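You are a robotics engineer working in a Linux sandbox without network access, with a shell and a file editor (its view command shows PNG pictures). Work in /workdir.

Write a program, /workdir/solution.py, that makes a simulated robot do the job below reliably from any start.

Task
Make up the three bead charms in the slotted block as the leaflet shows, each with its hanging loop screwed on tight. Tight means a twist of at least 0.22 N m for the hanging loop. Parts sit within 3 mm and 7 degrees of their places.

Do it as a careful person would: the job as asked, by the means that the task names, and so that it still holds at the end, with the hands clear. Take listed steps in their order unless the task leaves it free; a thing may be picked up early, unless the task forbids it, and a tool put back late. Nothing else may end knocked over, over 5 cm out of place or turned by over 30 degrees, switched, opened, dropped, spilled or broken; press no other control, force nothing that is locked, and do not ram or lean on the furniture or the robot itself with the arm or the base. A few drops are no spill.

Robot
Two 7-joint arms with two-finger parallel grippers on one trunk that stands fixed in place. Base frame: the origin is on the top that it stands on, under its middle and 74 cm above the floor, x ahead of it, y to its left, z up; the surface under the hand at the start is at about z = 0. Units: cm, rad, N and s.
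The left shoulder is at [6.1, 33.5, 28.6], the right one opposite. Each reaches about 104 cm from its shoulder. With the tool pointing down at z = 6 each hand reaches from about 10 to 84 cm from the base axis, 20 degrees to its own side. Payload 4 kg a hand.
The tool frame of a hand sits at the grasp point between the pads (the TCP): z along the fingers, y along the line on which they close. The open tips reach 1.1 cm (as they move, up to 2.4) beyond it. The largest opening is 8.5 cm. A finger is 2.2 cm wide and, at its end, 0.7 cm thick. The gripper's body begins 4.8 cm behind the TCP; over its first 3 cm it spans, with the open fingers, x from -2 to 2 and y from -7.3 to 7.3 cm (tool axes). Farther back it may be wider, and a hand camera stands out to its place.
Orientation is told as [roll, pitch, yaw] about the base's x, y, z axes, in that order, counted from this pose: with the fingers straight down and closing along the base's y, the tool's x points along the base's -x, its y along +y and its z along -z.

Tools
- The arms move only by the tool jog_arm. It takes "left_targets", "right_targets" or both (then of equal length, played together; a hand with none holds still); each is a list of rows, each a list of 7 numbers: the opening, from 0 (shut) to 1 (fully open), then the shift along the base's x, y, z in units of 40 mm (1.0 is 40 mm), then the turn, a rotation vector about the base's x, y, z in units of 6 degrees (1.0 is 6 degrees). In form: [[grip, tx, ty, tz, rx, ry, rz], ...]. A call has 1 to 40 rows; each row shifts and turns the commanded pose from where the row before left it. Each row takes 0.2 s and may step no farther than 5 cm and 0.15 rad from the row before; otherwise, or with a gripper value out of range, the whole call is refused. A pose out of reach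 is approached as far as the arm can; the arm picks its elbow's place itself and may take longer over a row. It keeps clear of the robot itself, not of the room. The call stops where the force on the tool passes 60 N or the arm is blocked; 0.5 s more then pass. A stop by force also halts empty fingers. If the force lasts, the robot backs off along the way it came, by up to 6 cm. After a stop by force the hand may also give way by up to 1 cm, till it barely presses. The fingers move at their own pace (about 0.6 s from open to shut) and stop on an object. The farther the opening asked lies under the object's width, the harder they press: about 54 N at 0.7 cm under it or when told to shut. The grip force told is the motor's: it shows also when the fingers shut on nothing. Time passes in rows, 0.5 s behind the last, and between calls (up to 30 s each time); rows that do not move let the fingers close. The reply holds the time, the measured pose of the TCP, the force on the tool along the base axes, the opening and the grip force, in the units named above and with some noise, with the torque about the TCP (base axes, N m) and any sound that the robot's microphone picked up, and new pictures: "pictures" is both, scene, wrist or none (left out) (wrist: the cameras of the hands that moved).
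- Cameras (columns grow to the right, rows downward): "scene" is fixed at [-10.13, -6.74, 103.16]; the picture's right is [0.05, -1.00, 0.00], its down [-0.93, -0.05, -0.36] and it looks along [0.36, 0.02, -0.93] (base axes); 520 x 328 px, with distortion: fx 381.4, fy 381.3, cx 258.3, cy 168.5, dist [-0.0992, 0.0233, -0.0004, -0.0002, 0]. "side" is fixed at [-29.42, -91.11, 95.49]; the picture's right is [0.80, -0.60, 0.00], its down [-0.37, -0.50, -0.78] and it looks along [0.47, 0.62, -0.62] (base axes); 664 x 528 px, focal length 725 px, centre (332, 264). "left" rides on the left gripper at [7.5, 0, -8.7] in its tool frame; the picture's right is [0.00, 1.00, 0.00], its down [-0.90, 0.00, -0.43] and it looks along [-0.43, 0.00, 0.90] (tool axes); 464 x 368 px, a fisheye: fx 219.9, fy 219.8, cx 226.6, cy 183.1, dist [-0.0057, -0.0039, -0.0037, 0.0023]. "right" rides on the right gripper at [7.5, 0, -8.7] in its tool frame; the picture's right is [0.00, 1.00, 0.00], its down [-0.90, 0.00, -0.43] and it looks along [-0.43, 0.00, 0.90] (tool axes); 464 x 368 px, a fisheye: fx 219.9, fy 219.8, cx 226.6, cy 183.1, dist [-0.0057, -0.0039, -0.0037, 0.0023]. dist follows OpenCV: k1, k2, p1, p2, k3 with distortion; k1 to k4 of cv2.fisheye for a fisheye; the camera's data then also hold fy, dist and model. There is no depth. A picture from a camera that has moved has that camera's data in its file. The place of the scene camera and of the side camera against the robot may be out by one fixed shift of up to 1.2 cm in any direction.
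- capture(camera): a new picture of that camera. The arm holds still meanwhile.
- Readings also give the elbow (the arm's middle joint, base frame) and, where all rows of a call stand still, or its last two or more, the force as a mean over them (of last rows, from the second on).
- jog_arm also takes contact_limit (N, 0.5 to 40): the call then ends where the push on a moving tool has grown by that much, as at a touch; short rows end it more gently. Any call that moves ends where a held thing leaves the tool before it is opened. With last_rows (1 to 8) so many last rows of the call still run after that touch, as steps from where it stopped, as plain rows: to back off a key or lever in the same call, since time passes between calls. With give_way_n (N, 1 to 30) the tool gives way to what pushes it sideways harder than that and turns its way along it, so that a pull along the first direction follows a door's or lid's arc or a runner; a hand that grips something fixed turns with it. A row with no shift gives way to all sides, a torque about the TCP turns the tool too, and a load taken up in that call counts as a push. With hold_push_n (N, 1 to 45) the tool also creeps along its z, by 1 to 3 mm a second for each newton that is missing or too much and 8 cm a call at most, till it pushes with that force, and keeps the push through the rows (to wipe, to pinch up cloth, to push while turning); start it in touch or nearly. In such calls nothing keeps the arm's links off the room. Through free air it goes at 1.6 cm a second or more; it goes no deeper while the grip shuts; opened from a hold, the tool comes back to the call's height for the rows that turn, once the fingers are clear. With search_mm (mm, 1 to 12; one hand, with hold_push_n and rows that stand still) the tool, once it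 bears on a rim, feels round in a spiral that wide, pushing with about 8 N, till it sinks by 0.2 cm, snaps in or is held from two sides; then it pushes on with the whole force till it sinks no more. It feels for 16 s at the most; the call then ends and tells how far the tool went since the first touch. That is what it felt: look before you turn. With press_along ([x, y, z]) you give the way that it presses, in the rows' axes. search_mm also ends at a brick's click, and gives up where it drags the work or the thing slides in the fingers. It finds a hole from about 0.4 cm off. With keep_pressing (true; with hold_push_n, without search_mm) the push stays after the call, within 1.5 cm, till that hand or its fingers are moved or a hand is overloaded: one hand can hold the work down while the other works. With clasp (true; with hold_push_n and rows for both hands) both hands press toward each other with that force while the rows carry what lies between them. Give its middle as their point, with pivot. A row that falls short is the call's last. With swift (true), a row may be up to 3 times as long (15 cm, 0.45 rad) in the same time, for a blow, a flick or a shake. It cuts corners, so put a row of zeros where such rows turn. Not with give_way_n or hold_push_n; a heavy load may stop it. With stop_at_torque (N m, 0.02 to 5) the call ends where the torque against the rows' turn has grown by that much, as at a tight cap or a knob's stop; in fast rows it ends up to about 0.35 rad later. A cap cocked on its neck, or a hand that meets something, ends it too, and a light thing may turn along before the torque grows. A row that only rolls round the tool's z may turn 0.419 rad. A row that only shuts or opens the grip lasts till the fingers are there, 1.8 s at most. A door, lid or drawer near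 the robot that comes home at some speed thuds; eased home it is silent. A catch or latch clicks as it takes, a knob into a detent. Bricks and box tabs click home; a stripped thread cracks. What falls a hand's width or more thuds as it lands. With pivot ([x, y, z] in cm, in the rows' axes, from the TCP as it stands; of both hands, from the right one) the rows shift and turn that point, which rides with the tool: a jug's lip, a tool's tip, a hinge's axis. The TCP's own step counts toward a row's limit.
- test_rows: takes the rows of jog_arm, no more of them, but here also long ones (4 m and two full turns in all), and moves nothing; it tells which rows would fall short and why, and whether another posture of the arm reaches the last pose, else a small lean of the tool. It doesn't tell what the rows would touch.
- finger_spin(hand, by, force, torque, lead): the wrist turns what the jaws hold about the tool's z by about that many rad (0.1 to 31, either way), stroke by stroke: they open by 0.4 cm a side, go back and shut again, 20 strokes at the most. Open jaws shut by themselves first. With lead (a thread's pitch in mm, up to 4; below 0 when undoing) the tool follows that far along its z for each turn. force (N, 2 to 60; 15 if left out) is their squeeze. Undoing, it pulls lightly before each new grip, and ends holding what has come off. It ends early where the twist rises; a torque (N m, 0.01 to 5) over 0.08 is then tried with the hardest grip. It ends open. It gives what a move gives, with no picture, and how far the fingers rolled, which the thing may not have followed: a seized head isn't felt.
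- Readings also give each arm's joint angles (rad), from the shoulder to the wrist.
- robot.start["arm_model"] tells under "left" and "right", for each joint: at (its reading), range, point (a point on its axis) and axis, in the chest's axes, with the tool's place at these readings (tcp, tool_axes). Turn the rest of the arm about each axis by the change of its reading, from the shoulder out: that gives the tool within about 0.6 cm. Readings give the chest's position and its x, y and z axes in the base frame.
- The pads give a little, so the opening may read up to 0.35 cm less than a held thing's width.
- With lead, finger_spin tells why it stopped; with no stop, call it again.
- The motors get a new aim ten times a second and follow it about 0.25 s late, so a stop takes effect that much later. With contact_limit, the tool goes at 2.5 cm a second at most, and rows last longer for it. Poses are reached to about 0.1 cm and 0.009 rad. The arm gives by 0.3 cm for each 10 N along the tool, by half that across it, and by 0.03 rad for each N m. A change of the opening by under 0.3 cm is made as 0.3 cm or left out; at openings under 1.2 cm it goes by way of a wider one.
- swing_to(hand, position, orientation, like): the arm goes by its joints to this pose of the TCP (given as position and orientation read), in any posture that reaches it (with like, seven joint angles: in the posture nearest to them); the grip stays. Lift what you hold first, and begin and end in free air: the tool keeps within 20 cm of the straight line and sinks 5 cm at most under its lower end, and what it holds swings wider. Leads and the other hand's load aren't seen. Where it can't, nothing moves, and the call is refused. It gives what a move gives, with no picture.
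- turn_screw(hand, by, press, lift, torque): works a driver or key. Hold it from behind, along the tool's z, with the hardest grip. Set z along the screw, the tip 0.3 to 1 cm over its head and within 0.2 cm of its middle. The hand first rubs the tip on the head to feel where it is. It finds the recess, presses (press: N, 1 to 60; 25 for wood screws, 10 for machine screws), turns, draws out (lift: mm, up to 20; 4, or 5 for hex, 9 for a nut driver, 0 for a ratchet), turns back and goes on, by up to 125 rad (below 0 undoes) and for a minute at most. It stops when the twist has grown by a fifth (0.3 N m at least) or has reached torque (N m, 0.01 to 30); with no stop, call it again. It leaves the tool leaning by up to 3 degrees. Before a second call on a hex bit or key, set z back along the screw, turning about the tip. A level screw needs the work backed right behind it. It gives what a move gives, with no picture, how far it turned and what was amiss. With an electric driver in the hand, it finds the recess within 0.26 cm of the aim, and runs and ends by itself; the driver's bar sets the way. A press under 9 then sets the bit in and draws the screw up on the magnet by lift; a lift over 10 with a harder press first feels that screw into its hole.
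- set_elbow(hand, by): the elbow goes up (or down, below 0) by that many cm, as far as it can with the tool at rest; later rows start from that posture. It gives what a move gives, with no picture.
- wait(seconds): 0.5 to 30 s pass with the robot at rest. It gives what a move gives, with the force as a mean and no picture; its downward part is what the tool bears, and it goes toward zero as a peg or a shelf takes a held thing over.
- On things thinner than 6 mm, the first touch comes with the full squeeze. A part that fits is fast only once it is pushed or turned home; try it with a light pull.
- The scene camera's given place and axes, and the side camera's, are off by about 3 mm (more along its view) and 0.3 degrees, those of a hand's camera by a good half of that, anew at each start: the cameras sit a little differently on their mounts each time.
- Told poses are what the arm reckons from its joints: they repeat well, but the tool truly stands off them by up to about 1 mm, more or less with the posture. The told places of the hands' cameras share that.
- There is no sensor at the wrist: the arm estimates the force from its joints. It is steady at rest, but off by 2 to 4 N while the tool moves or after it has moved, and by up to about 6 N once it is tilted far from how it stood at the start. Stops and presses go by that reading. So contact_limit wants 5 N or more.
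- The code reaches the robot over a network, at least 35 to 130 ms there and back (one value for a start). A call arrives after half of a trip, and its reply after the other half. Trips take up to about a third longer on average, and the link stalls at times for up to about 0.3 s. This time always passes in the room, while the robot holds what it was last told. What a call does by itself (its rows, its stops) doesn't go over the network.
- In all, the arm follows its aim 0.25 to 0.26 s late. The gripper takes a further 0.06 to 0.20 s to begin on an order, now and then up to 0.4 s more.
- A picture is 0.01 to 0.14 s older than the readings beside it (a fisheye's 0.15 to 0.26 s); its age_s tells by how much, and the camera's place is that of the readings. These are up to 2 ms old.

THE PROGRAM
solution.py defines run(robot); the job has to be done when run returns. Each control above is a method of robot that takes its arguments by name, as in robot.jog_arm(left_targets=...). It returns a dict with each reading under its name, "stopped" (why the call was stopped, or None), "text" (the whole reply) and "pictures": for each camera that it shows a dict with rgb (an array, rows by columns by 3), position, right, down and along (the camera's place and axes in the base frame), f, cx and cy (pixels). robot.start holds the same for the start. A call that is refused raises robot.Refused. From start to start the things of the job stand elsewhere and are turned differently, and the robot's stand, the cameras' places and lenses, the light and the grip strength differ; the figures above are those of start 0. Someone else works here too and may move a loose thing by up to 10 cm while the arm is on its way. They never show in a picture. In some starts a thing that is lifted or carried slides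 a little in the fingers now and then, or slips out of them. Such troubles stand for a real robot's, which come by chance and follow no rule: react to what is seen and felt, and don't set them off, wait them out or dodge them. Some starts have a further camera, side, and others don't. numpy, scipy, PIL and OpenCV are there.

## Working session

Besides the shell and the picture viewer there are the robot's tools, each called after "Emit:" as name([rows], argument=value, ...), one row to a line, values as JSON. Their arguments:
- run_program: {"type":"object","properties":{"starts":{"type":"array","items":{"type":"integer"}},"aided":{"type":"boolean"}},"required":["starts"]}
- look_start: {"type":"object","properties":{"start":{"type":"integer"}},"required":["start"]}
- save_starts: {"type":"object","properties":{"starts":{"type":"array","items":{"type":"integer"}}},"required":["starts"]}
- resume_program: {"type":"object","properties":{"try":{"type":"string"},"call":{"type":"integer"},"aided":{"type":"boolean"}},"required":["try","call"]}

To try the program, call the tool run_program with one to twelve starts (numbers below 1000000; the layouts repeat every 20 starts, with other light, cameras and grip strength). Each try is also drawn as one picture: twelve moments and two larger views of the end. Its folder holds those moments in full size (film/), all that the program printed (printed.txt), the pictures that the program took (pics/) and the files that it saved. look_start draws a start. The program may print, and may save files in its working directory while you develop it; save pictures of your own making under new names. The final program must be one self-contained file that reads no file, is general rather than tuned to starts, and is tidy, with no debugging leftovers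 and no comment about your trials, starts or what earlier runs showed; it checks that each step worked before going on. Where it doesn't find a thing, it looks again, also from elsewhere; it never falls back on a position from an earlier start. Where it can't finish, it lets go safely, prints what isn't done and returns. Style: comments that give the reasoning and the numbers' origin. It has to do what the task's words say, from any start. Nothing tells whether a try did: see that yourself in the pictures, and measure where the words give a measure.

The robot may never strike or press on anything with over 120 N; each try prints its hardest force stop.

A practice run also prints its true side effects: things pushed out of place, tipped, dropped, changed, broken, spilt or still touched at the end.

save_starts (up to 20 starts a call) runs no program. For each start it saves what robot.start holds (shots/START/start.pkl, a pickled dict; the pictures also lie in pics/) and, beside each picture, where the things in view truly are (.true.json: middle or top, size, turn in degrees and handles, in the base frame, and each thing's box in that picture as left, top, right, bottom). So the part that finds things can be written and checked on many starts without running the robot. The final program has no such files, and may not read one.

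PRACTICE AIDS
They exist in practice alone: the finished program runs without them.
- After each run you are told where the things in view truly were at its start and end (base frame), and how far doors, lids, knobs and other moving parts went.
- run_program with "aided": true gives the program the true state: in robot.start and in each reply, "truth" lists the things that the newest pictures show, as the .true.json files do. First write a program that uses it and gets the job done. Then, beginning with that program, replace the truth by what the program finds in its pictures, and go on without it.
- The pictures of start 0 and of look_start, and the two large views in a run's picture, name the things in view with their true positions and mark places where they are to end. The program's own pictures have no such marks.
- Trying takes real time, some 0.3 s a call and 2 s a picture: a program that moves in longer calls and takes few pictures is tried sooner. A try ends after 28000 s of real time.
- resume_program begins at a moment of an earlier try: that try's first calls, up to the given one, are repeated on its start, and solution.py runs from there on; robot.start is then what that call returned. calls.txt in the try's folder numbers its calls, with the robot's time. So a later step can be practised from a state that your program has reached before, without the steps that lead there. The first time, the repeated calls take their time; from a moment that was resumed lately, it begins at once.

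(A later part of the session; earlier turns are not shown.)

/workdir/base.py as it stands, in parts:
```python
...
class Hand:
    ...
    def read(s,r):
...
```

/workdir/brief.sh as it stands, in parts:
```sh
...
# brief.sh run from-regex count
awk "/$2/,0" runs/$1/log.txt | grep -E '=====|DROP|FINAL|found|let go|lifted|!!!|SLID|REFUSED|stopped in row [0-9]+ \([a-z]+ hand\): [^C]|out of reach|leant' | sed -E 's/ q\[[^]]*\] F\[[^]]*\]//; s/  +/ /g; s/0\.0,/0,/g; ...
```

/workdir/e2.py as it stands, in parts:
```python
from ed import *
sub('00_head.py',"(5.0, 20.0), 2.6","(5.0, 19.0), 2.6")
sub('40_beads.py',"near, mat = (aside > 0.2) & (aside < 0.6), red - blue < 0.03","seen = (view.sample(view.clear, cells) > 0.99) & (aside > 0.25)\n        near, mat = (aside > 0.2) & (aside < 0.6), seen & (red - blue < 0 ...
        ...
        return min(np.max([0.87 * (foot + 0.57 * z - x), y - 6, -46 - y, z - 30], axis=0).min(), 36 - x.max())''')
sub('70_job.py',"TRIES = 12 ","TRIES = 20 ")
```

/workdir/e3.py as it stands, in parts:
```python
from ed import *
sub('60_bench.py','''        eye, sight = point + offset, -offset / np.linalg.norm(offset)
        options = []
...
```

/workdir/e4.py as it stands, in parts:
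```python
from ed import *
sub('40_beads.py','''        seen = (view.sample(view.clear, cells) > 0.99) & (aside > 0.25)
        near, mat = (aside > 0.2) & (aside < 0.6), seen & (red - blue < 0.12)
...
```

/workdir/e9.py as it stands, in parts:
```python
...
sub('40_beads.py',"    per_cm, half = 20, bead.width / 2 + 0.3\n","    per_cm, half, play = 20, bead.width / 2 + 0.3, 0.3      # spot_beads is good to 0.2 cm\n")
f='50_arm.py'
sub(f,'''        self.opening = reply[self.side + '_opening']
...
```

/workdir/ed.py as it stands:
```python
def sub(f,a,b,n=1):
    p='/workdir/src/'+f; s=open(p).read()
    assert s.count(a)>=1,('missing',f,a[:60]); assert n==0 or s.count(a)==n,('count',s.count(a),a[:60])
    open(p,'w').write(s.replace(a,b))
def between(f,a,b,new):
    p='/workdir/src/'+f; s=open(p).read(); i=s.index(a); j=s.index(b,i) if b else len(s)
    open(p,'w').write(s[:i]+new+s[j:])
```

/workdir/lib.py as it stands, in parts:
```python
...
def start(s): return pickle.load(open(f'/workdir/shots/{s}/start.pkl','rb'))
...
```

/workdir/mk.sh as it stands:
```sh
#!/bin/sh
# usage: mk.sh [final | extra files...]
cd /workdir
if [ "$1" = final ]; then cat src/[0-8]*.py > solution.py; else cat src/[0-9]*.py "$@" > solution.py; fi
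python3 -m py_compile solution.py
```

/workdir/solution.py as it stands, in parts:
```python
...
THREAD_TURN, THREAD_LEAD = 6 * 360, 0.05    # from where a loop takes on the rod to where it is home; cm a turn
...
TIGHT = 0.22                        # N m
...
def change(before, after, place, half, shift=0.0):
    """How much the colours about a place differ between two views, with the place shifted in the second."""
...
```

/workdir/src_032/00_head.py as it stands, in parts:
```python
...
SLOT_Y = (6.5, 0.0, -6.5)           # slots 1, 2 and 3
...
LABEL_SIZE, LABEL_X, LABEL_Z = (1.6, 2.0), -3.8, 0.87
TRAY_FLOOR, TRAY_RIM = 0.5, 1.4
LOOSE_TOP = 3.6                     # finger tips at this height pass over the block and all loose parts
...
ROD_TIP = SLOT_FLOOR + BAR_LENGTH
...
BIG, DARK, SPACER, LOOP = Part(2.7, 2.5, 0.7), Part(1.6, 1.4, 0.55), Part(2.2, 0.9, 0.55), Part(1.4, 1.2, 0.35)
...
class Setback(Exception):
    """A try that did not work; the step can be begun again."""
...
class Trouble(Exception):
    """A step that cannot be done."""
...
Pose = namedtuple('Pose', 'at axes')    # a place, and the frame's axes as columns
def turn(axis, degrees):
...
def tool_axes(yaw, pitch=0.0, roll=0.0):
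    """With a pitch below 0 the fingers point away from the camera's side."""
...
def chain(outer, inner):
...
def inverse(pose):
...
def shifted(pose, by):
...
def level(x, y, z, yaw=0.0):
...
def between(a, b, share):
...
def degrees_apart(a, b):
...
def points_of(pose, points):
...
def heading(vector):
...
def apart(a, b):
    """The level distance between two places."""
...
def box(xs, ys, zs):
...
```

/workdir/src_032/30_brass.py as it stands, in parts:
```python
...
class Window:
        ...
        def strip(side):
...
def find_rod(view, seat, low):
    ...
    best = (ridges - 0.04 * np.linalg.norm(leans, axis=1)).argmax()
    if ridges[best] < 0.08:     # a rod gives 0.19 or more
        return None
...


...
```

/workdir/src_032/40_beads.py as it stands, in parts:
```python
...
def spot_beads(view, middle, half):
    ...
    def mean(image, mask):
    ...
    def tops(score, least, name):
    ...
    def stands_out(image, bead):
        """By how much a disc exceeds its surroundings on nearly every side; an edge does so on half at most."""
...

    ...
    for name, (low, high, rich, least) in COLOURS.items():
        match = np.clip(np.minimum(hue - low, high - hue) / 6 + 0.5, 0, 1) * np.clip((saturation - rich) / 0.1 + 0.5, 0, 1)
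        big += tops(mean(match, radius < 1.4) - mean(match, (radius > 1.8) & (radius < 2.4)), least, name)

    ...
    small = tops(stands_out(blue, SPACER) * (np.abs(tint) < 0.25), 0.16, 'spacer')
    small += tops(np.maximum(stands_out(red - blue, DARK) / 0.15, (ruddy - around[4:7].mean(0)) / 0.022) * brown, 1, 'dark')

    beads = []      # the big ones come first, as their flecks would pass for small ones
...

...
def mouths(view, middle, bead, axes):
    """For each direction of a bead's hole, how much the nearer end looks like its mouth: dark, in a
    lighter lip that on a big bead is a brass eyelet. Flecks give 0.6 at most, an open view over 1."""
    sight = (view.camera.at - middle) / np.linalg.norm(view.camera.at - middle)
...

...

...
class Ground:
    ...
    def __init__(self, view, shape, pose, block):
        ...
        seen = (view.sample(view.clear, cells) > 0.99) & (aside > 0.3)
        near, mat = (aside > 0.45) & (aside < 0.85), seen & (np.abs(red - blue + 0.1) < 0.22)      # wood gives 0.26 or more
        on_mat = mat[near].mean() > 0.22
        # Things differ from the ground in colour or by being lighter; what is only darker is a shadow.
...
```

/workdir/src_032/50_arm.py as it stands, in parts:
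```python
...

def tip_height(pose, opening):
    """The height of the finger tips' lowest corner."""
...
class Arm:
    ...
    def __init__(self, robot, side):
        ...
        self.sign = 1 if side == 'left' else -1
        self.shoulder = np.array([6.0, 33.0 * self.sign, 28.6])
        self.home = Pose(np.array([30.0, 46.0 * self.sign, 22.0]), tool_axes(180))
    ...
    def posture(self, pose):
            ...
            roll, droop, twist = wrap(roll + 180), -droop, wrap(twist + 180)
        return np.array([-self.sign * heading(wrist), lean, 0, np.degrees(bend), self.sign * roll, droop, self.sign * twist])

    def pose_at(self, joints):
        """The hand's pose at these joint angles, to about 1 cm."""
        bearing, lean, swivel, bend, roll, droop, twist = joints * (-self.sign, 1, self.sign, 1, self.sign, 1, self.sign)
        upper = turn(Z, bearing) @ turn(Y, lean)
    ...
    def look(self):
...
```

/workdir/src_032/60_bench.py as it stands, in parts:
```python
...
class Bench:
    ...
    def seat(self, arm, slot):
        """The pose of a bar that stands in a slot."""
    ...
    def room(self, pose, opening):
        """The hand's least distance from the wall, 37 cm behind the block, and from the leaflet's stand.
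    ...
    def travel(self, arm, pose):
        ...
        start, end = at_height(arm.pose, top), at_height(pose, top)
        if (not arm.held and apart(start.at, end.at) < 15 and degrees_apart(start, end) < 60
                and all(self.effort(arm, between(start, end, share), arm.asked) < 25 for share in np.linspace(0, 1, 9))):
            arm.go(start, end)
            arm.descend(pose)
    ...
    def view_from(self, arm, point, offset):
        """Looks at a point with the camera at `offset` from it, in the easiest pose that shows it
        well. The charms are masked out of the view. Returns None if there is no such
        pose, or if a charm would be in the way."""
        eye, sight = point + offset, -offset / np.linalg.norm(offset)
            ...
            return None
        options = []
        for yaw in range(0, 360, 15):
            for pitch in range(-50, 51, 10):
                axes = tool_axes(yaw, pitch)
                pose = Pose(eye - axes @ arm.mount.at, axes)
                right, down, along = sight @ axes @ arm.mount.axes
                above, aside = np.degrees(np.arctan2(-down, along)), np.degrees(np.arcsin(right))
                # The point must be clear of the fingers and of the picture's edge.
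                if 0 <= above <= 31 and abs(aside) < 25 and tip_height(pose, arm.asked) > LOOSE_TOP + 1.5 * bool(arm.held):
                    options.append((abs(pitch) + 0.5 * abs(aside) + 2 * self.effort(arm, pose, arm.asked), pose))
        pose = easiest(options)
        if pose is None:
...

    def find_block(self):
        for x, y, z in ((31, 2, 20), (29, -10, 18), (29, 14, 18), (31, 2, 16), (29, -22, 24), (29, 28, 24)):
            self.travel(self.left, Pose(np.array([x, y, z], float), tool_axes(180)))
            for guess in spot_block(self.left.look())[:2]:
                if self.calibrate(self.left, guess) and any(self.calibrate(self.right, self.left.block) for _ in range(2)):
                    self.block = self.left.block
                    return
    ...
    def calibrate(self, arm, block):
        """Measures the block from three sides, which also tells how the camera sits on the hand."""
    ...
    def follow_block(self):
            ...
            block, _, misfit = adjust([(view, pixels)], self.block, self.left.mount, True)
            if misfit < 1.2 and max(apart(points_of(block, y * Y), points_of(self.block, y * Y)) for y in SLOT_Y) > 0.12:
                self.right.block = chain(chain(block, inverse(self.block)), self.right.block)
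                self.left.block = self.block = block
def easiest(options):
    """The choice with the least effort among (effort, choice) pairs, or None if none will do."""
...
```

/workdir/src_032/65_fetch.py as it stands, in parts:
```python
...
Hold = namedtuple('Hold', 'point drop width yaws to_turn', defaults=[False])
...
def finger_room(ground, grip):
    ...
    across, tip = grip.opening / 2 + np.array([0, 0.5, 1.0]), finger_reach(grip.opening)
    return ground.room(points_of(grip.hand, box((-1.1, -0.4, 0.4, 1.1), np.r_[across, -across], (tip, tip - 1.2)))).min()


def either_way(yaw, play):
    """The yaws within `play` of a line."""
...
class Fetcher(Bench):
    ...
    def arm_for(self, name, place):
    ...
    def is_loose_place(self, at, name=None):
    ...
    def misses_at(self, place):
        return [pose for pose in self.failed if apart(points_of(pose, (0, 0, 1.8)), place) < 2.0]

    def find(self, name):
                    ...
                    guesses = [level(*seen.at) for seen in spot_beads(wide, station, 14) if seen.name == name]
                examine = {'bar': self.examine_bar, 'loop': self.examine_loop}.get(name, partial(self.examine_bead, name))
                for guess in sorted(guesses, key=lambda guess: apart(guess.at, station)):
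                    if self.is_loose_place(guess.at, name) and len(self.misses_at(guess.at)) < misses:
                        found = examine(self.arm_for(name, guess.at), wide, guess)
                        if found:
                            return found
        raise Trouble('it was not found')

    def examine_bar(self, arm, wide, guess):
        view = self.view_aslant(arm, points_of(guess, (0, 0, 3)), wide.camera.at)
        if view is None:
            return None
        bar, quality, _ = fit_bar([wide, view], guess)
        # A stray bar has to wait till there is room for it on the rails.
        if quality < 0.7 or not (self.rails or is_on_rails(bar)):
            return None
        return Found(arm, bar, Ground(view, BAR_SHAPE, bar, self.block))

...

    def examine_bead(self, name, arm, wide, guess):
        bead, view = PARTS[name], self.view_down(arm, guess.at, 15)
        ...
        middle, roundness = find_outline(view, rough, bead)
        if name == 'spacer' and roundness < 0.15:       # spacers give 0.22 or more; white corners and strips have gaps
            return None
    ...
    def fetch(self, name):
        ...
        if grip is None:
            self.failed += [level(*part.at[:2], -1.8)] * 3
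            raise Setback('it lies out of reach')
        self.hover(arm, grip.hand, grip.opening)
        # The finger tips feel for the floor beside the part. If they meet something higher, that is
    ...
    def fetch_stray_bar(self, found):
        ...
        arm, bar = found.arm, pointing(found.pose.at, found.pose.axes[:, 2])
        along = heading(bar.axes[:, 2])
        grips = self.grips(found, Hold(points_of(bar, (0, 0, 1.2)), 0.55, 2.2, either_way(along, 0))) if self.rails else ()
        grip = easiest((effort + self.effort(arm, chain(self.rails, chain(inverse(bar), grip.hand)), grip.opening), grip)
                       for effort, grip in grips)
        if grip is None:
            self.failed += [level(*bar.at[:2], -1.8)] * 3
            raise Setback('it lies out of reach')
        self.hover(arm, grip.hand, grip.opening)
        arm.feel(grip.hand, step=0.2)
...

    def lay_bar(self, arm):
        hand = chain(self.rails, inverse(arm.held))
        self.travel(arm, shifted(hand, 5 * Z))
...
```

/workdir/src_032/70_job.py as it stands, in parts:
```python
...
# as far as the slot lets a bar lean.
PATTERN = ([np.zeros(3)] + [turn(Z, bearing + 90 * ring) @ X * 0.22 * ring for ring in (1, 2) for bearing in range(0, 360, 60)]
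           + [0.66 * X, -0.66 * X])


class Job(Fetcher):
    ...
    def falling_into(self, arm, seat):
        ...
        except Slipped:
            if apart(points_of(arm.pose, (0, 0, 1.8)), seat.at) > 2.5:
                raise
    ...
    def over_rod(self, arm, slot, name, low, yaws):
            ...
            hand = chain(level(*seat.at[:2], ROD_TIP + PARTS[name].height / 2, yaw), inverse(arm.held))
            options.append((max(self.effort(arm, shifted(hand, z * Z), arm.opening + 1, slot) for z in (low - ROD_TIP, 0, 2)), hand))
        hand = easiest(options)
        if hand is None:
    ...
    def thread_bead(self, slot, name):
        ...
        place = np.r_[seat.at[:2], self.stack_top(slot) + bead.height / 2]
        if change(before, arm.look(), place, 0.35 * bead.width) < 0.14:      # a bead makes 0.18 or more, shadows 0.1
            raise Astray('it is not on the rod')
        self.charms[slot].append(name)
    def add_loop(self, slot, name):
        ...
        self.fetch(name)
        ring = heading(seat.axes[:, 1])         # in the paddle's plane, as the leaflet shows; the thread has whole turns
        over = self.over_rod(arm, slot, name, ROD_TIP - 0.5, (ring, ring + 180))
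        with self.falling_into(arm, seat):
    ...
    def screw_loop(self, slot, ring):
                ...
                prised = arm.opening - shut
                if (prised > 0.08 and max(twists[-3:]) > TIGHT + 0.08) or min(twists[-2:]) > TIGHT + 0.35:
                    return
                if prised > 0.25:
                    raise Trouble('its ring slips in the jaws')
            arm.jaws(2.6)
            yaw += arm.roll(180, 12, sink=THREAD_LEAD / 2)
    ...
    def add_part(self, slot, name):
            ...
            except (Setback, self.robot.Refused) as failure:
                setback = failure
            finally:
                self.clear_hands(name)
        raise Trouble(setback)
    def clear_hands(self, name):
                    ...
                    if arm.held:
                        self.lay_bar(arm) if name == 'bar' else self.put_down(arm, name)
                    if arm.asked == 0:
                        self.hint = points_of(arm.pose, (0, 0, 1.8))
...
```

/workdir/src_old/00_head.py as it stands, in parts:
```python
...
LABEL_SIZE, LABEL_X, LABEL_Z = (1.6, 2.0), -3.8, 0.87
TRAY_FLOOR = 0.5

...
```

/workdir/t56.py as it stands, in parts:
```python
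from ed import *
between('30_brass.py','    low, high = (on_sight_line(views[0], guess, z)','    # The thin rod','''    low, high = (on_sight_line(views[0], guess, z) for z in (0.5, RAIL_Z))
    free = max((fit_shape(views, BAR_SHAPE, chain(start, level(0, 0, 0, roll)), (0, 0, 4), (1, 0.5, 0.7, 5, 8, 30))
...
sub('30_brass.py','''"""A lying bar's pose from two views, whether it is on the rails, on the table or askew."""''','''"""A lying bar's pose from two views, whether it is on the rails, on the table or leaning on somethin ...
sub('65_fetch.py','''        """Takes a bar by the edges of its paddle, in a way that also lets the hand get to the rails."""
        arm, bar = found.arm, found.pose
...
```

```bash
cd /workdir; ls runs/032_start29 | grep -v '^v[0-9]' ; echo; awk '/===== bar3/,/===== dark1/' runs/032_start26/log.txt | sed -E 's/ q\[[^]]*\]//; s/stopped in row//; s/\(left hand\)//' | cut -c1-150 | head -34
```

```text
calls.txt
film
film.png
log.txt
pics
printed.txt
solution.py

[230s v18] ===== bar3 227r
[236s v18]    swung l [27.22 24.93 20.04] [150.  -0.   0.] F[ 0.2 -1.  -0.5] o2.01
[239s v19] look fetch_bar/find/view_down/view_from l [27.23 24.77 14.77] [150.   0.  -0.] F[-0.5  0.1  0.6] o2.01
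[239s v19]    brass [[30.2, 12.0]] [[27.3, 18.4], [27.1, 12.6], [27.6, 24.1], [39.0, 11.5]]
[251s v20] look find/examine_bar/view_aslant/view_from l [27.42  8.79  6.28] [135.   0.   0.] F[-0.6  0.6 -0.4] o2.01
[251s v20]    fit_bar <[30.14 12.31  2.2 ] z[1.0, -0.06, 0.0] h-3> 0.96 711.64
[251s v20] found bar <[30.14 12.31  2.2 ] z[1.0, -0.06, 0.0] h-3> 
[270s v21] look stand_bar/fetch_bar l [36.2  11.93  7.31] [-3. 45.  0.] F[ 0.3 -0.2 -2.5] o1.6
[270s v21]    fit fetch_bar <[30.23 12.31  2.2 ] z[1.0, -0.06, 0.0] h-3> 0.97 368.18 moved [ 0.09 -0.    0.  ]
[279s v21]    shut fetch_bar/lift 0.36
[280s v21] lifted l [36.32 11.97  7.31] [-3. 45.  0.] F[-0.2 -0.3 -4.3] o0.36 held <[3.53 0.08 5.11] z[-0.71, -0.0, -0.71] h0> 
[294s v21] hold 
[295s v22] look stand_bar/check_hold l [ 31.59 -15.58  10.8 ] [ -0. -45.   0.] F[-0.7  0.1  2.4] o0.36
[295s v22]    fit check_hold <[ 33.93 -15.44   4.12] z[-0.1, -0.01, 1.0] h-0> 0.89 447.78 moved [ 1.2   0.03 -0.58]
[301s v22]    ! probe/feel/send l [ 31.54 -15.59   8.45] [ -0. -45.   0.] F[ 0.1 -0.8  2.7] o0.36  11 : CONTACT
[302s v22]    ! probe/feel/send l [ 31.53 -15.6    8.4 ] [ -0. -45.  -0.] F[-0.4 -0.6  2.9] o0.36  4 : CONTACT
[307s v22]    ! probe/feel/send l [ 31.36 -15.56   8.76] [ -0. -45.  -0.] F[0.1 0.2 2.3] o0.36  4 : CONTACT
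[308s v22]    ! probe/feel/send l [ 31.36 -15.53   8.76] [ -0. -45.  -0.] F[ 0.2 -0.3  1.9] o0.36  4 : CONTACT
[314s v22]    ! probe/feel/send l [ 31.67 -15.58   8.75] [ -0. -45.  -0.] F[-0.2 -0.5  3.5] o0.36  7 : CONTACT
[315s v22]    ! probe/feel/send l [ 31.66 -15.6    8.75] [ -0. -45.  -0.] F[ 0.3 -0.6  3.5] o0.36  4 : CONTACT
[318s v22]    ! probe/feel/send l [ 31.29 -15.58   8.77] [  0. -45.  -0.] F[ 0.8 -1.1  2.8] o0.36  7 : CONTACT
[319s v22]    ! probe/feel/send l [ 31.28 -15.59   8.77] [  0. -45.  -0.] F[ 1.1 -1.2  2.8] o0.36  3 : CONTACT
[324s v22]    ! probe/feel/send l [ 31.87 -15.54   8.76] [  0. -45.  -0.] F[-0.4 -0.3  3.8] o0.36  6 : CONTACT
[325s v22]    ! probe/feel/send l [ 31.88 -15.55   8.76] [  0. -45.  -0.] F[ 0.  -0.3  3.8] o0.36  3 : CONTACT
[330s v22]    ! probe/feel/send l [ 31.15 -15.51   8.76] [  0. -45.  -0.] F[-0.2 -0.7  3.9] o0.36  6 : CONTACT
[331s v22]    ! probe/feel/send l [ 31.12 -15.56   8.76] [  0. -45.   0.] F[ 0.4 -0.1  4.1] o0.36  4 : CONTACT
[336s v22]    ! probe/feel/send l [ 32.05 -15.63   8.76] [ -0. -45.   1.] F[-0.4  0.4  4.2] o0.36  7 : CONTACT
[338s v22]    ! probe/feel/send l [ 32.03 -15.55   8.75] [ -0. -45.  -0.] F[-0.3 -0.1  3.3] o0.36  4 : CONTACT
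[338s v22] !!! Astray stand_bar it did not go into the slot
[361s v22] let go l [36.36 11.82  7.36] [-3. 45. -0.] F[ 0.   0.5 -4.2] o1.39
[374s v23] look follow_block/view_down/view_from l [25.26 -2.46 16.73] [120.   0.   0.] F[-1.  -0.2  1. ] o1.39
[374s v23] FOLLOW 5 [-0.07  0.03  0.01] 0.92 0.96
[381s v24] look fetch_bar/find/view_down/view_from l [26.73 15.98 14.76] [150.  -0.  -0.] F[ 0.3 -0.4  0.9] o1.39
[381s v24]    brass [[30.2, 12.1], [40.6, 11.2]] [[27.4, 18.3], [27.0, 12.5], [27.7, 24.0]]
```

```bash
cd /workdir; awk '/===== pink1/,/===== yellow2/' runs/032_start27/log.txt | sed -E 's/ q\[[^]]*\]//; s/stopped in row//' | grep -v 'DRAWN\|swung' | cut -c1-140 | head -24; echo; awk '/===== purple2/,/===== orange3/' runs/032_start25/log.txt | sed -E 's/ q\[[^]]*\]//; s/stopped in row//' | grep -v 'DRAWN\|swung' | cut -c1-140 | head -32
```

```text
[531s v36] ===== pink1 612r
[541s v37] look fetch/find/view_down/view_from r [ 24.79 -31.38  15.29] [-105.    0.    0.] F[-1.   0.5  1.1] o2.57
[541s v37]    beads [('purple', 27, -32, 3.3), ('blue', 21, -32, 3.2), ('teal', 27, -28, 2.9), ('pink', 21, -18, 2.1), ('orange', 32, -18, 2
[552s v38] look find/examine_bead/view_down/view_from r [ 27.65 -21.42   6.3 ] [-30.   0.   0.] F[-1.1  1.6  2.7] o2.57
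[552s v38]    beads [('pink', 21, -18, 2.4)]
[552s v38]    round 0.31
[552s v38]    hole examine_bead [-0.07 -0.01  0.  ] 0.63
[552s v38] found pink <[ 21.2  -17.76   2.17] z[0.0, 0.0, 1.0] h0> 
[552s v38] grip (array([-130.,   -9.,    0.]), 'open', 3.6, 'room', 0.3, 'floor', np.float64(0.5), 'w', 2.7)
[574s v38]    ! fetch/feel/send r [ 21.12 -17.87   2.93] [-130.   -9.    0.] F[-0.1  1.1  1.8] o3.63  13 (right hand): CONTACT
[575s v38]    ! fetch/feel/send r [ 21.08 -17.85   2.93] [-130.   -9.    0.] F[-0.2  0.7  1. ] o3.63  2 (right hand): CONTACT
[580s v38]    shut fetch/lift 0.00
[581s v38] !!! Setback thread_bead/fetch/lift the jaws did not get it
[585s v39] look fetch/find/view_down/view_from r [ 24.65 -31.41  15.26] [-105.   -0.    0.] F[-1.2  0.7  0.5] o3.6
[585s v39]    beads [('purple', 27, -32, 3.4), ('blue', 21, -32, 3.4), ('pink', 28, -23, 3.1), ('teal', 27, -28, 3.0), ('orange', 32, -18, 2
[603s v40] look find/examine_bead/view_down/view_from r [ 23.75 -16.25   6.31] [120.   0.  -0.] F[0.9 1.4 1.6] o3.6
[603s v40]    beads [('pink', 28, -23, 3.5)]
[603s v40]    round 0.27
[603s v40]    hole examine_bead [ 0.13 -0.29  0.  ] 0.34
[607s v41] look find/examine_bead/hole_axis/view_from r [ 29.   -24.46   9.06] [135. -30.   0.] F[-0.1  1.3  1.5] o3.6
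[607s v41]    axis [ 0.66 -0.52  0.54] 1.19
[607s v41] found pink <[ 27.57 -22.98   1.8 ] z[0.66, -0.52, 0.54] h-38> 
[607s v41] grip (array([140., -18.,   0.]), 'open', 3.4000000000000004, 'room', 0.3, 'floor', np.float64(0.5), 'w', 2.7)
[617s v41]    ! fetch/feel/send r [ 27.92 -23.31   3.04] [140. -18.   0.] F[ 1.5 -0.3 -0.1] o3.29  13 (right hand): CONTACT

[1100s v68] ===== purple2 1189r
[1109s v69] look fetch/find/view_down/view_from r [ 24.87 -31.07  15.43] [-105.    0.    0.] F[ 0.8 -0.1  1.1] o3.64
[1109s v69]    beads [('purple', 30, -32, 3.1), ('orange', 32, -17, 2.0)]
[1116s v70] look find/examine_bead/view_down/view_from r [ 30.43 -39.42   6.64] [-90.  -0.  -0.] F[ 0.8 -0.9  1.8] o3.64
[1116s v70]    beads [('purple', 30, -32, 3.0)]
[1116s v70]    round 0.19
[1116s v70]    hole examine_bead [0. 0. 0.] 0.00
[1116s v70]    axis [-0.66  0.11  0.74] 2.00
[1116s v70] found purple <[ 30.44 -32.02   1.8 ] z[-0.66, 0.11, 0.74] h-190> 
[1116s v70] grip (array([100., -18.,   0.]), 'open', 4.2, 'room', 0.4, 'floor', np.float64(0.5), 'w', 2.7)
[1140s v70]    ! fetch/feel/send r [ 30.51 -32.46   2.93] [100. -18.   0.] F[ 0.1 -0.3  1.7] o4.24  13 (right hand): CONTACT
[1142s v70]    ! fetch/feel/send r [ 30.5  -32.46   2.92] [100. -18.  -0.] F[1.1 0.5 1.8] o4.24  2 (right hand): CONTACT
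[1146s v70]    shut fetch/lift 2.67
[1147s v70] lifted r [ 30.51 -32.4    7.36] [100. -18.   0.] F[ 0.6  0.1 -0.1] o2.67 held <[0.04 0.   1.52] z[-0.45, 0.63, -0.63] h-69> 
[1147s v70] !!! Setback thread_bead/fetch it has to be put down upright and within reach
[1162s v71] look put_down/free_spot/view_down/view_from r [13.1  -6.05 10.47] [-105.   -0.    0.] F[0.3 1.  1.7] o2.67
[1162s v71] free spot [15.    5.06  0.  ]
[1179s v71]    ! let_go/feel/send r [15.    4.95  2.85] [-120.    0.    0.] F[1.2 0.  1.9] o2.67  21 (right hand): CONTACT
[1180s v71]    ! let_go/feel/send r [15.01  4.98  2.85] [-120.    0.    0.] F[1.8 0.2 1.6] o2.67  3 (right hand): CONTACT
[1182s v71] let go r [14.97  4.97  6.91] [-120.    0.    0.] F[ 0.7  0.9 -1. ] o3.68
[1185s v72] look fetch/find/view_down/view_from r [13.14 -2.03 15.34] [-105.   -0.   -0.] F[0.3 1.4 0.8] o3.68
[1185s v72]    beads [('purple', 15, 5, 2.6), ('spacer', 24, 1, 5.0), ('spacer', 24, -5, 4.7), ('spacer', 24, 8, 4.0)]
[1192s v73] look find/examine_bead/view_down/view_from r [14.85 -2.53  6.57] [-90.   0.   0.] F[ 0.5 -0.5  1.1] o3.68
[1192s v73]    beads [('purple', 15, 5, 2.9)]
[1192s v73]    round 0.30
[1192s v73]    hole examine_bead [0. 0. 0.] 0.00
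[1205s v74] look find/examine_bead/hole_axis/view_from r [15.03  0.88  8.7 ] [150. -30.   0.] F[2.2 1.1 1.1] o3.68
[1205s v74]    axis [ 0.41 -0.77  0.5 ] 1.42
[1205s v74] found purple <[15.05  4.73  1.3 ] z[0.41, -0.77, 0.5] h-62> 
[1205s v74] grip (array([120., -18.,   0.]), 'open', 4.2, 'room', 3.58, 'floor', np.float64(0.0), 'w', 2.7)
[1216s v74]    ! fetch/feel/send r [15.24  4.31  2.45] [120. -18.   0.] F[1.2 1.3 2.9] o4.2  13 (right hand): CONTACT
[1217s v74]    ! fetch/feel/send r [15.24  4.28  2.45] [120. -18.  -0.] F[1.  1.2 3.5] o4.2  2 (right hand): CONTACT
```

```bash
cd /workdir; grep -E "=====|beads \[.*purple| grip " runs/032_start25/log.txt | sed -E "s/beads .*('purple'[^)]*).*/\1/" | cut -c1-110 | sed -n 4,50p | paste -sd' ' | sed 's/===== /\n/g' | sed -E 's/\[[0-9]+s (v[0-9]+)\]/\1/g; s/ +/ /g; s/np.float64//g; s/array//g' | cut -c1-220
```

```text
v24 
dark1 381r v25 'purple', 28, -31, 3.5 v26 grip (([-150., -3., 0.]), 'open', 2.5, 'room', 0.84, 'floor', (0.5), 'w', 1.6) v28 
dark2 482r v29 'purple', 28, -31, 3.4 v30 grip (([-130., 0., 0.]), 'open', 2.5, 'room', 0.42, 'floor', (0.5), 'w', 1.6) v32 
dark3 571r v33 'purple', 28, -31, 3.3 v34 'purple', 27, -31, 3.3 v36 'purple', 28, -30, 1.4 v37 'purple', 28, -31, 3.4 v38 grip (([140., -15., 0.]), 'open', 2.5, 'room', 7.0, 'floor', (0.0), 'w', 1.6) v40 
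pink1 673r v41 'purple', 28, -31, 3.3 v42 grip (([-130., -6., 0.]), 'open', 3.6, 'room', 0.3, 'floor', (0.5), 'w', 2.7) v44 
yellow2 742r v45 'purple', 28, -31, 3.6 v46 grip (([-130., 0., 0.]), 'open', 3.6, 'room', 0.6, 'floor', (0.5), 'w', 2.7) v48 
teal3 803r v49 'purple', 30, -32, 3.2 v50 grip (([-160., -6., 0.]), 'open', 3.6, 'room', 2.08, 'floor', (0.5), 'w', 2.7) v52 
spacer1 869r v53 'purple', 30, -32, 3.2 v54 grip (([-140., -12., -0.]), 'open', 3.1, 'room', 0.6, 'floor', (0.5), 'w', 2.2) v56 
spacer2 946r v57 'purple', 30, -32, 3.2 v58 grip (([-130., 0., 0.]), 'open', 3.1, 'room', 0.8, 'floor', (0.5), 'w', 2.2) v60 
spacer3 1046r v61 'purple', 30, -32, 3.2 v62 grip (([-130., 0., 0.]), 'open', 3.1, 'room', 0.3, 'floor', (0.5), 'w', 2.2) v64 
blue1 1118r v65 'purple', 30, -32, 3.3 v66 grip (([140., -24., 0.]), 'open', 3.6, 'room', 0.3, 'floor', (0.5), 'w', 2.7) v68 
purple2 1189r v69 'purple', 30, -32, 3.1 v70 'purple', 30, -32, 3.0 v70 grip (([100., -18., 0.]), 'open', 4.2, 'room', 0.4, 'floor', (0.5), 'w', 2.7) v72 'purple', 15, 5, 2.6 v73 'purple', 15, 5, 2.9 v74 grip (([120., -1
orange3 1425r v81 grip (([-120., 0., 0.]), 'open', 3.6, 'room', 0.3, 'floor', (0.5), 'w', 2.7) v83 
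loop1 1484r v86 grip (([130., -15., 0.]), 'open', 2.3, 'room', 0.36, 'floor', (0.5), 'w', 0.4)
```

```bash
cd /workdir; cat src/[0-8]*.py > /tmp/final.py; wc /tmp/final.py; python3 -m pyflakes /tmp/final.py 2>&1 | head; python3 - <<'E'
import ast,re,collections
s=open('/tmp/final.py').read(); t=ast.parse(s)
names=collections.Counter(re.findall(r'[A-Za-z_]\w*',re.sub(r'#.*','',s)))
for n in ast.walk(t):
    if isinstance(n,(ast.FunctionDef,ast.ClassDef)) and names[n.name]<2: print('unused',n.name)
    if isinstance(n,ast.Name) and isinstance(n.ctx,ast.Store) and names[n.id]<2: print('unused',n.id,n.lineno)
    if isinstance(n,ast.Attribute) and isinstance(n.ctx,ast.Store) and names[n.attr]<2: print('unused attr',n.attr)
    if isinstance(n,ast.FunctionDef):
        used={m.id for m in ast.walk(n) if isinstance(m,ast.Name) and isinstance(m.ctx,ast.Load)}
        for a in n.args.args:
            if a.arg not in used: print('unused arg',n.name,a.arg)
        for m in ast.walk(n):
            if isinstance(m,ast.Name) and isinstance(m.ctx,ast.Store) and m.id not in used and m.id!='_': print('unused local',n.name,m.id)
for i,l in enumerate(s.split('\n'),1):
    if len(l)>120: print(i,len(l),l.strip()[:70])
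E
sed -n 1,8p runs/032_start20/calls.txt | cut -c1-150; ls runs/032_start20/pics | tail -3
```

```text
 1694 11413 88352 /tmp/final.py
python3.13: No module named pyflakes
unused arg seat self
unused arg examine_bead wide
unused arg let_go self
unused arg probe self
unused arg falling_into self
unused arg check_hold self
unused TRAY_RIM 25
587 123 match = np.clip(np.minimum(hue - low, high - hue) / 6 + 0.5, 0, 1) * n
598 124 small += tops(np.maximum(stands_out(red - blue, DARK) / 0.15, (ruddy -
671 124 near, mat = (aside > 0.45) & (aside < 0.85), seen & (np.abs(red - blue
761 125 return np.array([-self.sign * heading(wrist), lean, 0, np.degrees(bend
765 121 bearing, lean, swivel, bend, roll, droop, twist = joints * (-self.sign
941 121 and all(self.effort(arm, between(start, end, share), arm.asked) < 25 f
983 123 if 0 <= above <= 31 and abs(aside) < 25 and tip_height(pose, arm.asked
1019 123 if self.calibrate(self.left, guess) and any(self.calibrate(self.right,
1054 121 if misfit < 1.2 and max(apart(points_of(block, y * Y), points_of(self.
1084 121 return ground.room(points_of(grip.hand, box((-1.1, -0.4, 0.4, 1.1), np
1156 122 examine = {'bar': self.examine_bar, 'loop': self.examine_loop}.get(nam
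1427 123 grips = self.grips(found, Hold(points_of(bar, (0, 0, 1.2)), 0.55, 2.2,
1428 121 grip = easiest((effort + self.effort(arm, chain(self.rails, chain(inve
1452 127 PATTERN = ([np.zeros(3)] + [turn(Z, bearing + 90 * ring) @ X * 0.22 * 
1535 133 options.append((max(self.effort(arm, shifted(hand, z * Z), arm.opening
1568 121 ring = heading(seat.axes[:, 1])         # in the paddle's plane, as th
1 1.4 s jog_arm
2 2.9 s jog_arm
3 3.9 s jog_arm
4 10.0 s swing_to
5 11.4 s jog_arm
6 14.8 s jog_arm
7 23.0 s swing_to
8 24.4 s jog_arm
970_left.png
973_left.json
973_left.png
```

```bash
cd /workdir; cat > t58.py <<'E'
from ed import *
sub('00_head.py','TRAY_FLOOR, TRAY_RIM = 0.5, 1.4','TRAY_FLOOR = 0.5')
# ---- beads
sub('40_beads.py','''        match = np.clip(np.minimum(hue - low, high - hue) / 6 + 0.5, 0, 1) * np.clip((saturation - rich) / 0.1 + 0.5, 0, 1)
''','''        match = np.clip(np.minimum(hue - low, high - hue) / 6 + 0.5, 0, 1)
        match *= np.clip((saturation - rich) / 0.1 + 0.5, 0, 1)
''')
sub('40_beads.py','''    small += tops(np.maximum(stands_out(red - blue, DARK) / 0.15, (ruddy - around[4:7].mean(0)) / 0.022) * brown, 1, 'dark')
''','''    on_mat, on_wood = stands_out(red - blue, DARK) / 0.15, (ruddy - around[4:7].mean(0)) / 0.022
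    small += tops(np.maximum(on_mat, on_wood) * brown, 1, 'dark')
''')
sub('40_beads.py','''        near, mat = (aside > 0.45) & (aside < 0.85), seen & (np.abs(red - blue + 0.1) < 0.22)      # wood gives 0.26 or more
''','''        near = (aside > 0.45) & (aside < 0.85)
        mat = seen & (np.abs(red - blue + 0.1) < 0.22)      # a bluish grey; wood has a quarter more red than blue
''')
sub('40_beads.py','''lighter lip that on a big bead is a brass eyelet. Flecks give 0.6 at most, an open view over 1."""''',
    '''lighter lip that on a big bead is a brass eyelet. A mouth in full view counts about 1, a fleck half that."""''')
# ---- arm
sub('50_arm.py','''        return np.array([-self.sign * heading(wrist), lean, 0, np.degrees(bend), self.sign * roll, droop, self.sign * twist])
''','''        return np.array([heading(wrist), lean, 0, np.degrees(bend), roll, droop, twist]) * self.senses
''')
sub('50_arm.py','joints * (-self.sign, 1, self.sign, 1, self.sign, 1, self.sign)','joints * self.senses')
sub('50_arm.py','''        self.shoulder = np''','''        self.senses = (-self.sign, 1, self.sign, 1, self.sign, 1, self.sign)    # the arms are mirror images
        self.shoulder = np''')
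# ---- bench
sub('60_bench.py','''        if (not arm.held and apart(start.at, end.at) < 15 and degrees_apart(start, end) < 60
                and all(self.effort(arm, between(start, end, share), arm.asked) < 25 for share in np.linspace(0, 1, 9))):
''','''        way = (between(start, end, share) for share in np.linspace(0, 1, 9))
        if (not arm.held and apart(start.at, end.at) < 15 and degrees_apart(start, end) < 60
                and all(self.effort(arm, hand, arm.asked) < 25 for hand in way)):
''')
sub('60_bench.py','''        options = []
        for yaw in range(0, 360, 15):
            for pitch in range(-50, 51, 10):
                axes = tool_axes(yaw, pitch)
                pose = Pose(eye - axes @ arm.mount.at, axes)
                right, down, along = sight @ axes @ arm.mount.axes
                above, aside = np.degrees(np.arctan2(-down, along)), np.degrees(np.arcsin(right))
                # The point must be clear of the fingers and of the picture's edge.
                if 0 <= above <= 31 and abs(aside) < 25 and tip_height(pose, arm.asked) > LOOSE_TOP + 1.5 * bool(arm.held):
                    options.append((abs(pitch) + 0.5 * abs(aside) + 2 * self.effort(arm, pose, arm.asked), pose))
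''','''        options, lowest = [], LOOSE_TOP + 1.5 * bool(arm.held)
        for yaw, pitch in itertools.product(range(0, 360, 15), range(-50, 51, 10)):
            axes = tool_axes(yaw, pitch)
            pose = Pose(eye - axes @ arm.mount.at, axes)
            right, down, along = sight @ axes @ arm.mount.axes
            above, aside = np.degrees(np.arctan2(-down, along)), np.degrees(np.arcsin(right))
            # The point must be clear of the fingers and of the picture's edge.
            if 0 <= above <= 31 and abs(aside) < 25 and tip_height(pose, arm.asked) > lowest:
                options.append((abs(pitch) + 0.5 * abs(aside) + 2 * self.effort(arm, pose, arm.asked), pose))
''')
sub('60_bench.py','''        well. The charms are masked out of the view. Returns None if there is no such
        pose, or if a charm would be in the way."""''','''        well. The charms are masked out of the view. Returns None if there is no such pose, or if a
        charm would be in the way."""''')
sub('60_bench.py','''    def find_block(self):
''','''    def find_block(self):
        """Looks for the block between the arms, then to either side, and measures it with both."""
''')
sub('60_bench.py','''                if self.calibrate(self.left, guess) and any(self.calibrate(self.right, self.left.block) for _ in range(2)):
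''','''                if (self.calibrate(self.left, guess)
                        and any(self.calibrate(self.right, self.left.block) for _ in range(2))):
''')
sub('60_bench.py','''            if misfit < 1.2 and max(apart(points_of(block, y * Y), points_of(self.block, y * Y)) for y in SLOT_Y) > 0.12:
''','''            moved = max(apart(points_of(block, y * Y), points_of(self.block, y * Y)) for y in SLOT_Y)
            if misfit < 1.2 and moved > 0.12:
''')
# ---- fetch
sub('65_fetch.py','''    return ground.room(points_of(grip.hand, box((-1.1, -0.4, 0.4, 1.1), np.r_[across, -across], (tip, tip - 1.2)))).min()
''','''    fingers = box((-1.1, -0.4, 0.4, 1.1), np.r_[across, -across], (tip, tip - 1.2))
    return ground.room(points_of(grip.hand, fingers)).min()
''')
sub('65_fetch.py','''                examine = {'bar': self.examine_bar, 'loop': self.examine_loop}.get(name, partial(self.examine_bead, name))
                for guess in sorted(guesses, key=lambda guess: apart(guess.at, station)):
                    if self.is_loose_place(guess.at, name) and len(self.misses_at(guess.at)) < misses:
                        found = examine(self.arm_for(name, guess.at), wide, guess)
                        if found:
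                            return found
        raise Trouble('it was not found')
''','''                for guess in sorted(guesses, key=lambda guess: apart(guess.at, station)):
                    if self.is_loose_place(guess.at, name) and len(self.misses_at(guess.at)) < misses:
                        found = self.examine(name, wide, guess)
                        if found:
                            return found
        raise Trouble('it was not found')

    def examine(self, name, wide, guess):
        """Looks closely at what a wide view has shown. Returns None if it is not the wanted part."""
        arm = self.arm_for(name, guess.at)
        if name == 'bar':
            return self.examine_bar(arm, wide, guess)
        if name == 'loop':
            return self.examine_loop(arm, wide, guess)
        return self.examine_bead(arm, name, guess)
''')
sub('65_fetch.py','def examine_bead(self, name, arm, wide, guess):','def examine_bead(self, arm, name, guess):')
sub('65_fetch.py',"roundness < 0.15:       # spacers give 0.22 or more; white corners and strips have gaps","roundness < 0.15:       # a label's corner or a light strip has gaps in its outline")
sub('65_fetch.py','''        along = heading(bar.axes[:, 2])
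        grips = self.grips(found, Hold(points_of(bar, (0, 0, 1.2)), 0.55, 2.2, either_way(along, 0))) if self.rails else ()
        grip = easiest((effort + self.effort(arm, chain(self.rails, chain(inverse(bar), grip.hand)), grip.opening), grip)
                       for effort, grip in grips)
''','''        hold = Hold(points_of(bar, (0, 0, 1.2)), 0.55, 2.2, either_way(heading(bar.axes[:, 2]), 0))

        def at_rails(grip):
            return self.effort(arm, chain(self.rails, chain(inverse(bar), grip.hand)), grip.opening)

        grip = self.rails and easiest((effort + at_rails(grip), grip) for effort, grip in self.grips(found, hold))
''')
sub('65_fetch.py','''            self.failed += [level(*part.at[:2], -1.8)] * 3
            raise Setback('it lies out of reach')
''','''            self.pass_over(part.at)
''')
sub('65_fetch.py','''            self.failed += [level(*bar.at[:2], -1.8)] * 3
            raise Setback('it lies out of reach')
''','''            self.pass_over(bar.at)
''')
sub('65_fetch.py','''        return [pose for pose in self.failed if apart(points_of(pose, (0, 0, 1.8)), place) < 2.0]
''','''        return [pose for pose in self.failed if apart(between_pads(pose), place) < 2.0]

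    def pass_over(self, place):
        """Counts a part that no grip reaches as missed three times, so that its like are looked for first."""
        self.failed += [level(*place)] * 3
        raise Setback('it lies out of reach')
''')
sub('50_arm.py','''def tip_height(pose, opening):''','''def between_pads(pose):
    """Where a small part is that the hand holds."""
    return points_of(pose, (0, 0, 1.8))


def tip_height(pose, opening):''')
sub('70_job.py','points_of(arm.pose, (0, 0, 1.8))','between_pads(arm.pose)',2)
# ---- job
sub('70_job.py','''PATTERN = ([np.zeros(3)] + [turn(Z, bearing + 90 * ring) @ X * 0.22 * ring for ring in (1, 2) for bearing in range(0, 360, 60)]
           + [0.66 * X, -0.66 * X])
''','''RINGS = [turn(Z, bearing + 90 * ring) @ X * 0.22 * ring for ring in (1, 2) for bearing in range(0, 360, 60)]
PATTERN = np.array([0 * X, *RINGS, 0.66 * X, -0.66 * X])
''')
sub('70_job.py','''            options.append((max(self.effort(arm, shifted(hand, z * Z), arm.opening + 1, slot) for z in (low - ROD_TIP, 0, 2)), hand))
''','''            way = (shifted(hand, z * Z) for z in (low - ROD_TIP, 0, 2))
            options.append((max(self.effort(arm, pose, arm.opening + 1, slot) for pose in way), hand))
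''')
sub('70_job.py','''        ring = heading(seat.axes[:, 1])         # in the paddle's plane, as the leaflet shows; the thread has whole turns
''','''        ring = heading(seat.axes[:, 1])     # in the paddle's plane, as the leaflet shows; the thread has whole turns
''')
sub('70_job.py','''        if change(before, arm.look(), place, 0.35 * bead.width) < 0.14:      # a bead makes 0.18 or more, shadows 0.1
''','''        # A bead where there was bare rod changes the colours by 0.2 or more, a shifted shadow by half that.
        if change(before, arm.look(), place, 0.35 * bead.width) < 0.14:
''')
sub('70_job.py','''                        self.lay_bar(arm) if name == 'bar' else self.put_down(arm, name)
''','''                        self.put_back(arm, name)
''')
sub('65_fetch.py','''    def lay_bar(self, arm):
        hand =''','''    def put_back(self, arm, name):
        """Gets rid of a held part so that it can be fetched anew. Bars go back on the rails."""
        if name != 'bar':
            self.put_down(arm, name)
            return
        hand =''')
sub('30_brass.py','''    if ridges[best] < 0.08:     # a rod gives 0.19 or more''','''    if ridges[best] < 0.08:     # half of what so thin a rod shows against wood''')
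E
python3 t58.py; ./mk.sh final; awk 'length>120' solution.py | wc -l; python3 - <<'E'
import tokenize
for t in tokenize.generate_tokens(open('/workdir/solution.py').readline):
    if t.type==tokenize.COMMENT and any(w in t.string.lower() for w in ('start','tri','run','seen','measured','show','gives','give ','found')): print(t.start[0],t.string[:150])
E
tail -5 solution.py | cat -A | cut -c1-60
```

```text
0
18 # ---------------------------------------------------------------- the kit, as measured
178 # 1 where the picture shows the table; 0 outside the lens's circle and on what hides it.
294 # What is measured on the block: its three white labels and its three dark slots.
491 # A bar shows as a thin ridge of brass that runs away from its paddle.
516 # half of what so thin a rod shows against wood
526 # The thin rod's slope is poorly seen, so the rails are believed if they explain about as much.
960 # A swing may sink on its way, so what hangs lowest starts 3.5 cm over a finished charm.
1219 # a label's corner or a light strip has gaps in its outline
1600 # in the paddle's plane, as the leaflet shows; the thread has whole turns
1638 # The last 30 degrees go in steps of 3, so that the twist stays far from stripping the thread.
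$
$
def run(robot):$
    for what in Job(robot).run():$
        print('Not done:', what)$
```

```bash
cd /workdir; python3 - <<'E'
from ed import *
sub('70_job.py','changes the colours by 0.2 or more, a shifted shadow by half that.','changes the colours by about 0.2, a shifted shadow by half that.')
sub('40_beads.py','wood has a quarter more red than blue','wood has 30 % more red than blue')
E
awk '{print NF}' runs/032_start29/calls.txt | sort | uniq -c; awk 'NF>4' runs/032_start29/calls.txt | grep -v 'as much as was asked' | cut -c1-160 | head; awk 'NF>4' runs/032_start29/calls.txt | head -3 | cut -c1-160; cat runs/032_start29/pics/$(ls runs/032_start29/pics | grep json | tail -1) | head -c 600
```

```text
   1171 4
{"position": [22.57, 31.95, 23.63], "right": [-0.9652, 0.2616, -0.0025], "down": [0.2347, 0.8705, 0.4326], "along": [0.1154, 0.417, -0.9016], "f": 219.9, "cx": 226.6, "cy": 183.1, "fy": 219.8, "dist": [-0.0057, -0.0039, -0.0037, 0.0023], "model": "fisheye", "age_s": 0.187}
```

```bash
cd /workdir; python3 - <<'E'
from ed import *
sub('70_job.py','''                if (prised > 0.08 and max(twists[-3:]) > TIGHT + 0.08) or min(twists[-2:]) > TIGHT + 0.35:
                    return
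''','''                if (prised > 0.08 and max(twists[-3:]) > TIGHT + 0.08) or min(twists[-2:]) > TIGHT + 0.35:
                    if turned < THREAD_TURN - 180:
                        raise Trouble('it has seized before it is home')
                    return
''')
sub('70_job.py','''                setback = failure
''','''                setback = failure
                print(f'Charm {slot + 1}, {name}: {setback}.')
''')
sub('70_job.py','''    for what in Job(robot).run():
        print('Not done:', what)
''','''    undone = Job(robot).run()
    for what in undone:
        print(f'Not done: {what}.')
    if not undone:
        print('All three charms are made up, with their loops screwed on tight.')
''')
E
./mk.sh final; sed -n '/def add_part/,$p' solution.py; python3 t57.py | head -3
```

```text
    def add_part(self, slot, name):
        """Does one step of one charm, beginning again after each setback."""
        step = {'bar': self.stand_bar, 'loop': self.add_loop}.get(name, self.thread_bead)
        self.hint, self.failed, setback = None, [], None
        for _ in range(self.TRIES):
            try:
                if isinstance(setback, Astray):
                    self.follow_block()
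                return step(slot, name)
            except (Setback, self.robot.Refused) as failure:
                setback = failure
                print(f'Charm {slot + 1}, {name}: {setback}.')
            finally:
                self.clear_hands(name)
        raise Trouble(setback)

    def clear_hands(self, name):
        """Leaves both hands empty, open and over the loose parts, whatever they were in the middle of."""
        for arm in (self.left, self.right):
            for _ in range(3):
                try:
                    if arm.held:
                        self.put_back(arm, name)
                    if arm.asked == 0:
                        self.hint = between_pads(arm.pose)
                        arm.jaws(arm.opening + 2)
                    if tip_height(arm.pose, arm.opening) < LOOSE_TOP:
                        arm.rise(LOOSE_TOP)
                    break
                except (Setback, self.robot.Refused):
                    continue

    def run(self):
        """Returns what has been left undone."""
        undone = {}
        try:
            self.make_ready()
            self.find_block()
        except (Setback, Trouble, self.robot.Refused) as trouble:
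            return [f'all three charms, as {trouble}']
        for done, step in enumerate(STEPS):
            for slot, name in enumerate(step):
                if len(self.charms[slot]) == done:
                    try:
                        self.add_part(slot, name)
                    except Trouble as trouble:
                        undone[slot] = f'charm {slot + 1} from its part {done + 1} ({name}) on, as {trouble}'
        for arm in (self.left, self.right):
            with contextlib.suppress(Setback, self.robot.Refused):
                self.park(arm)
        return list(undone.values())


def run(robot):
    undone = Job(robot).run()
    for what in undone:
        print(f'Not done: {what}.')
    if not undone:
        print('All three charms are made up, with their loops screwed on tight.')
27.7 -9 -21 [-1. -0. -0.] -> [53. 14.  1.] [150.  57.   0.] tilt 12 head -30 4.1
27.7 -9 -21 [1. 0. 0.] -> [15. -3.  2.] [45.  0.  0.] tilt 111 head 45 4.3
27.7 -9 0 [1. 0. 0.] -> [15. -3.  2.] [45.  0.  0.] tilt 90 head 45 4.2
```

```bash
cd /workdir; python3 - <<'E'
from ed import *
sub('65_fetch.py','''        if view is None:
            raise Trouble('there is no room to put it down')
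        return min(''','''        if view is None:
            return area
        return min(''')
E
./mk.sh final; cp solution.py sol_033.py; md5sum solution.py
```

```text
cde413f9022343870ea7d8d21a168a3c  solution.py
```

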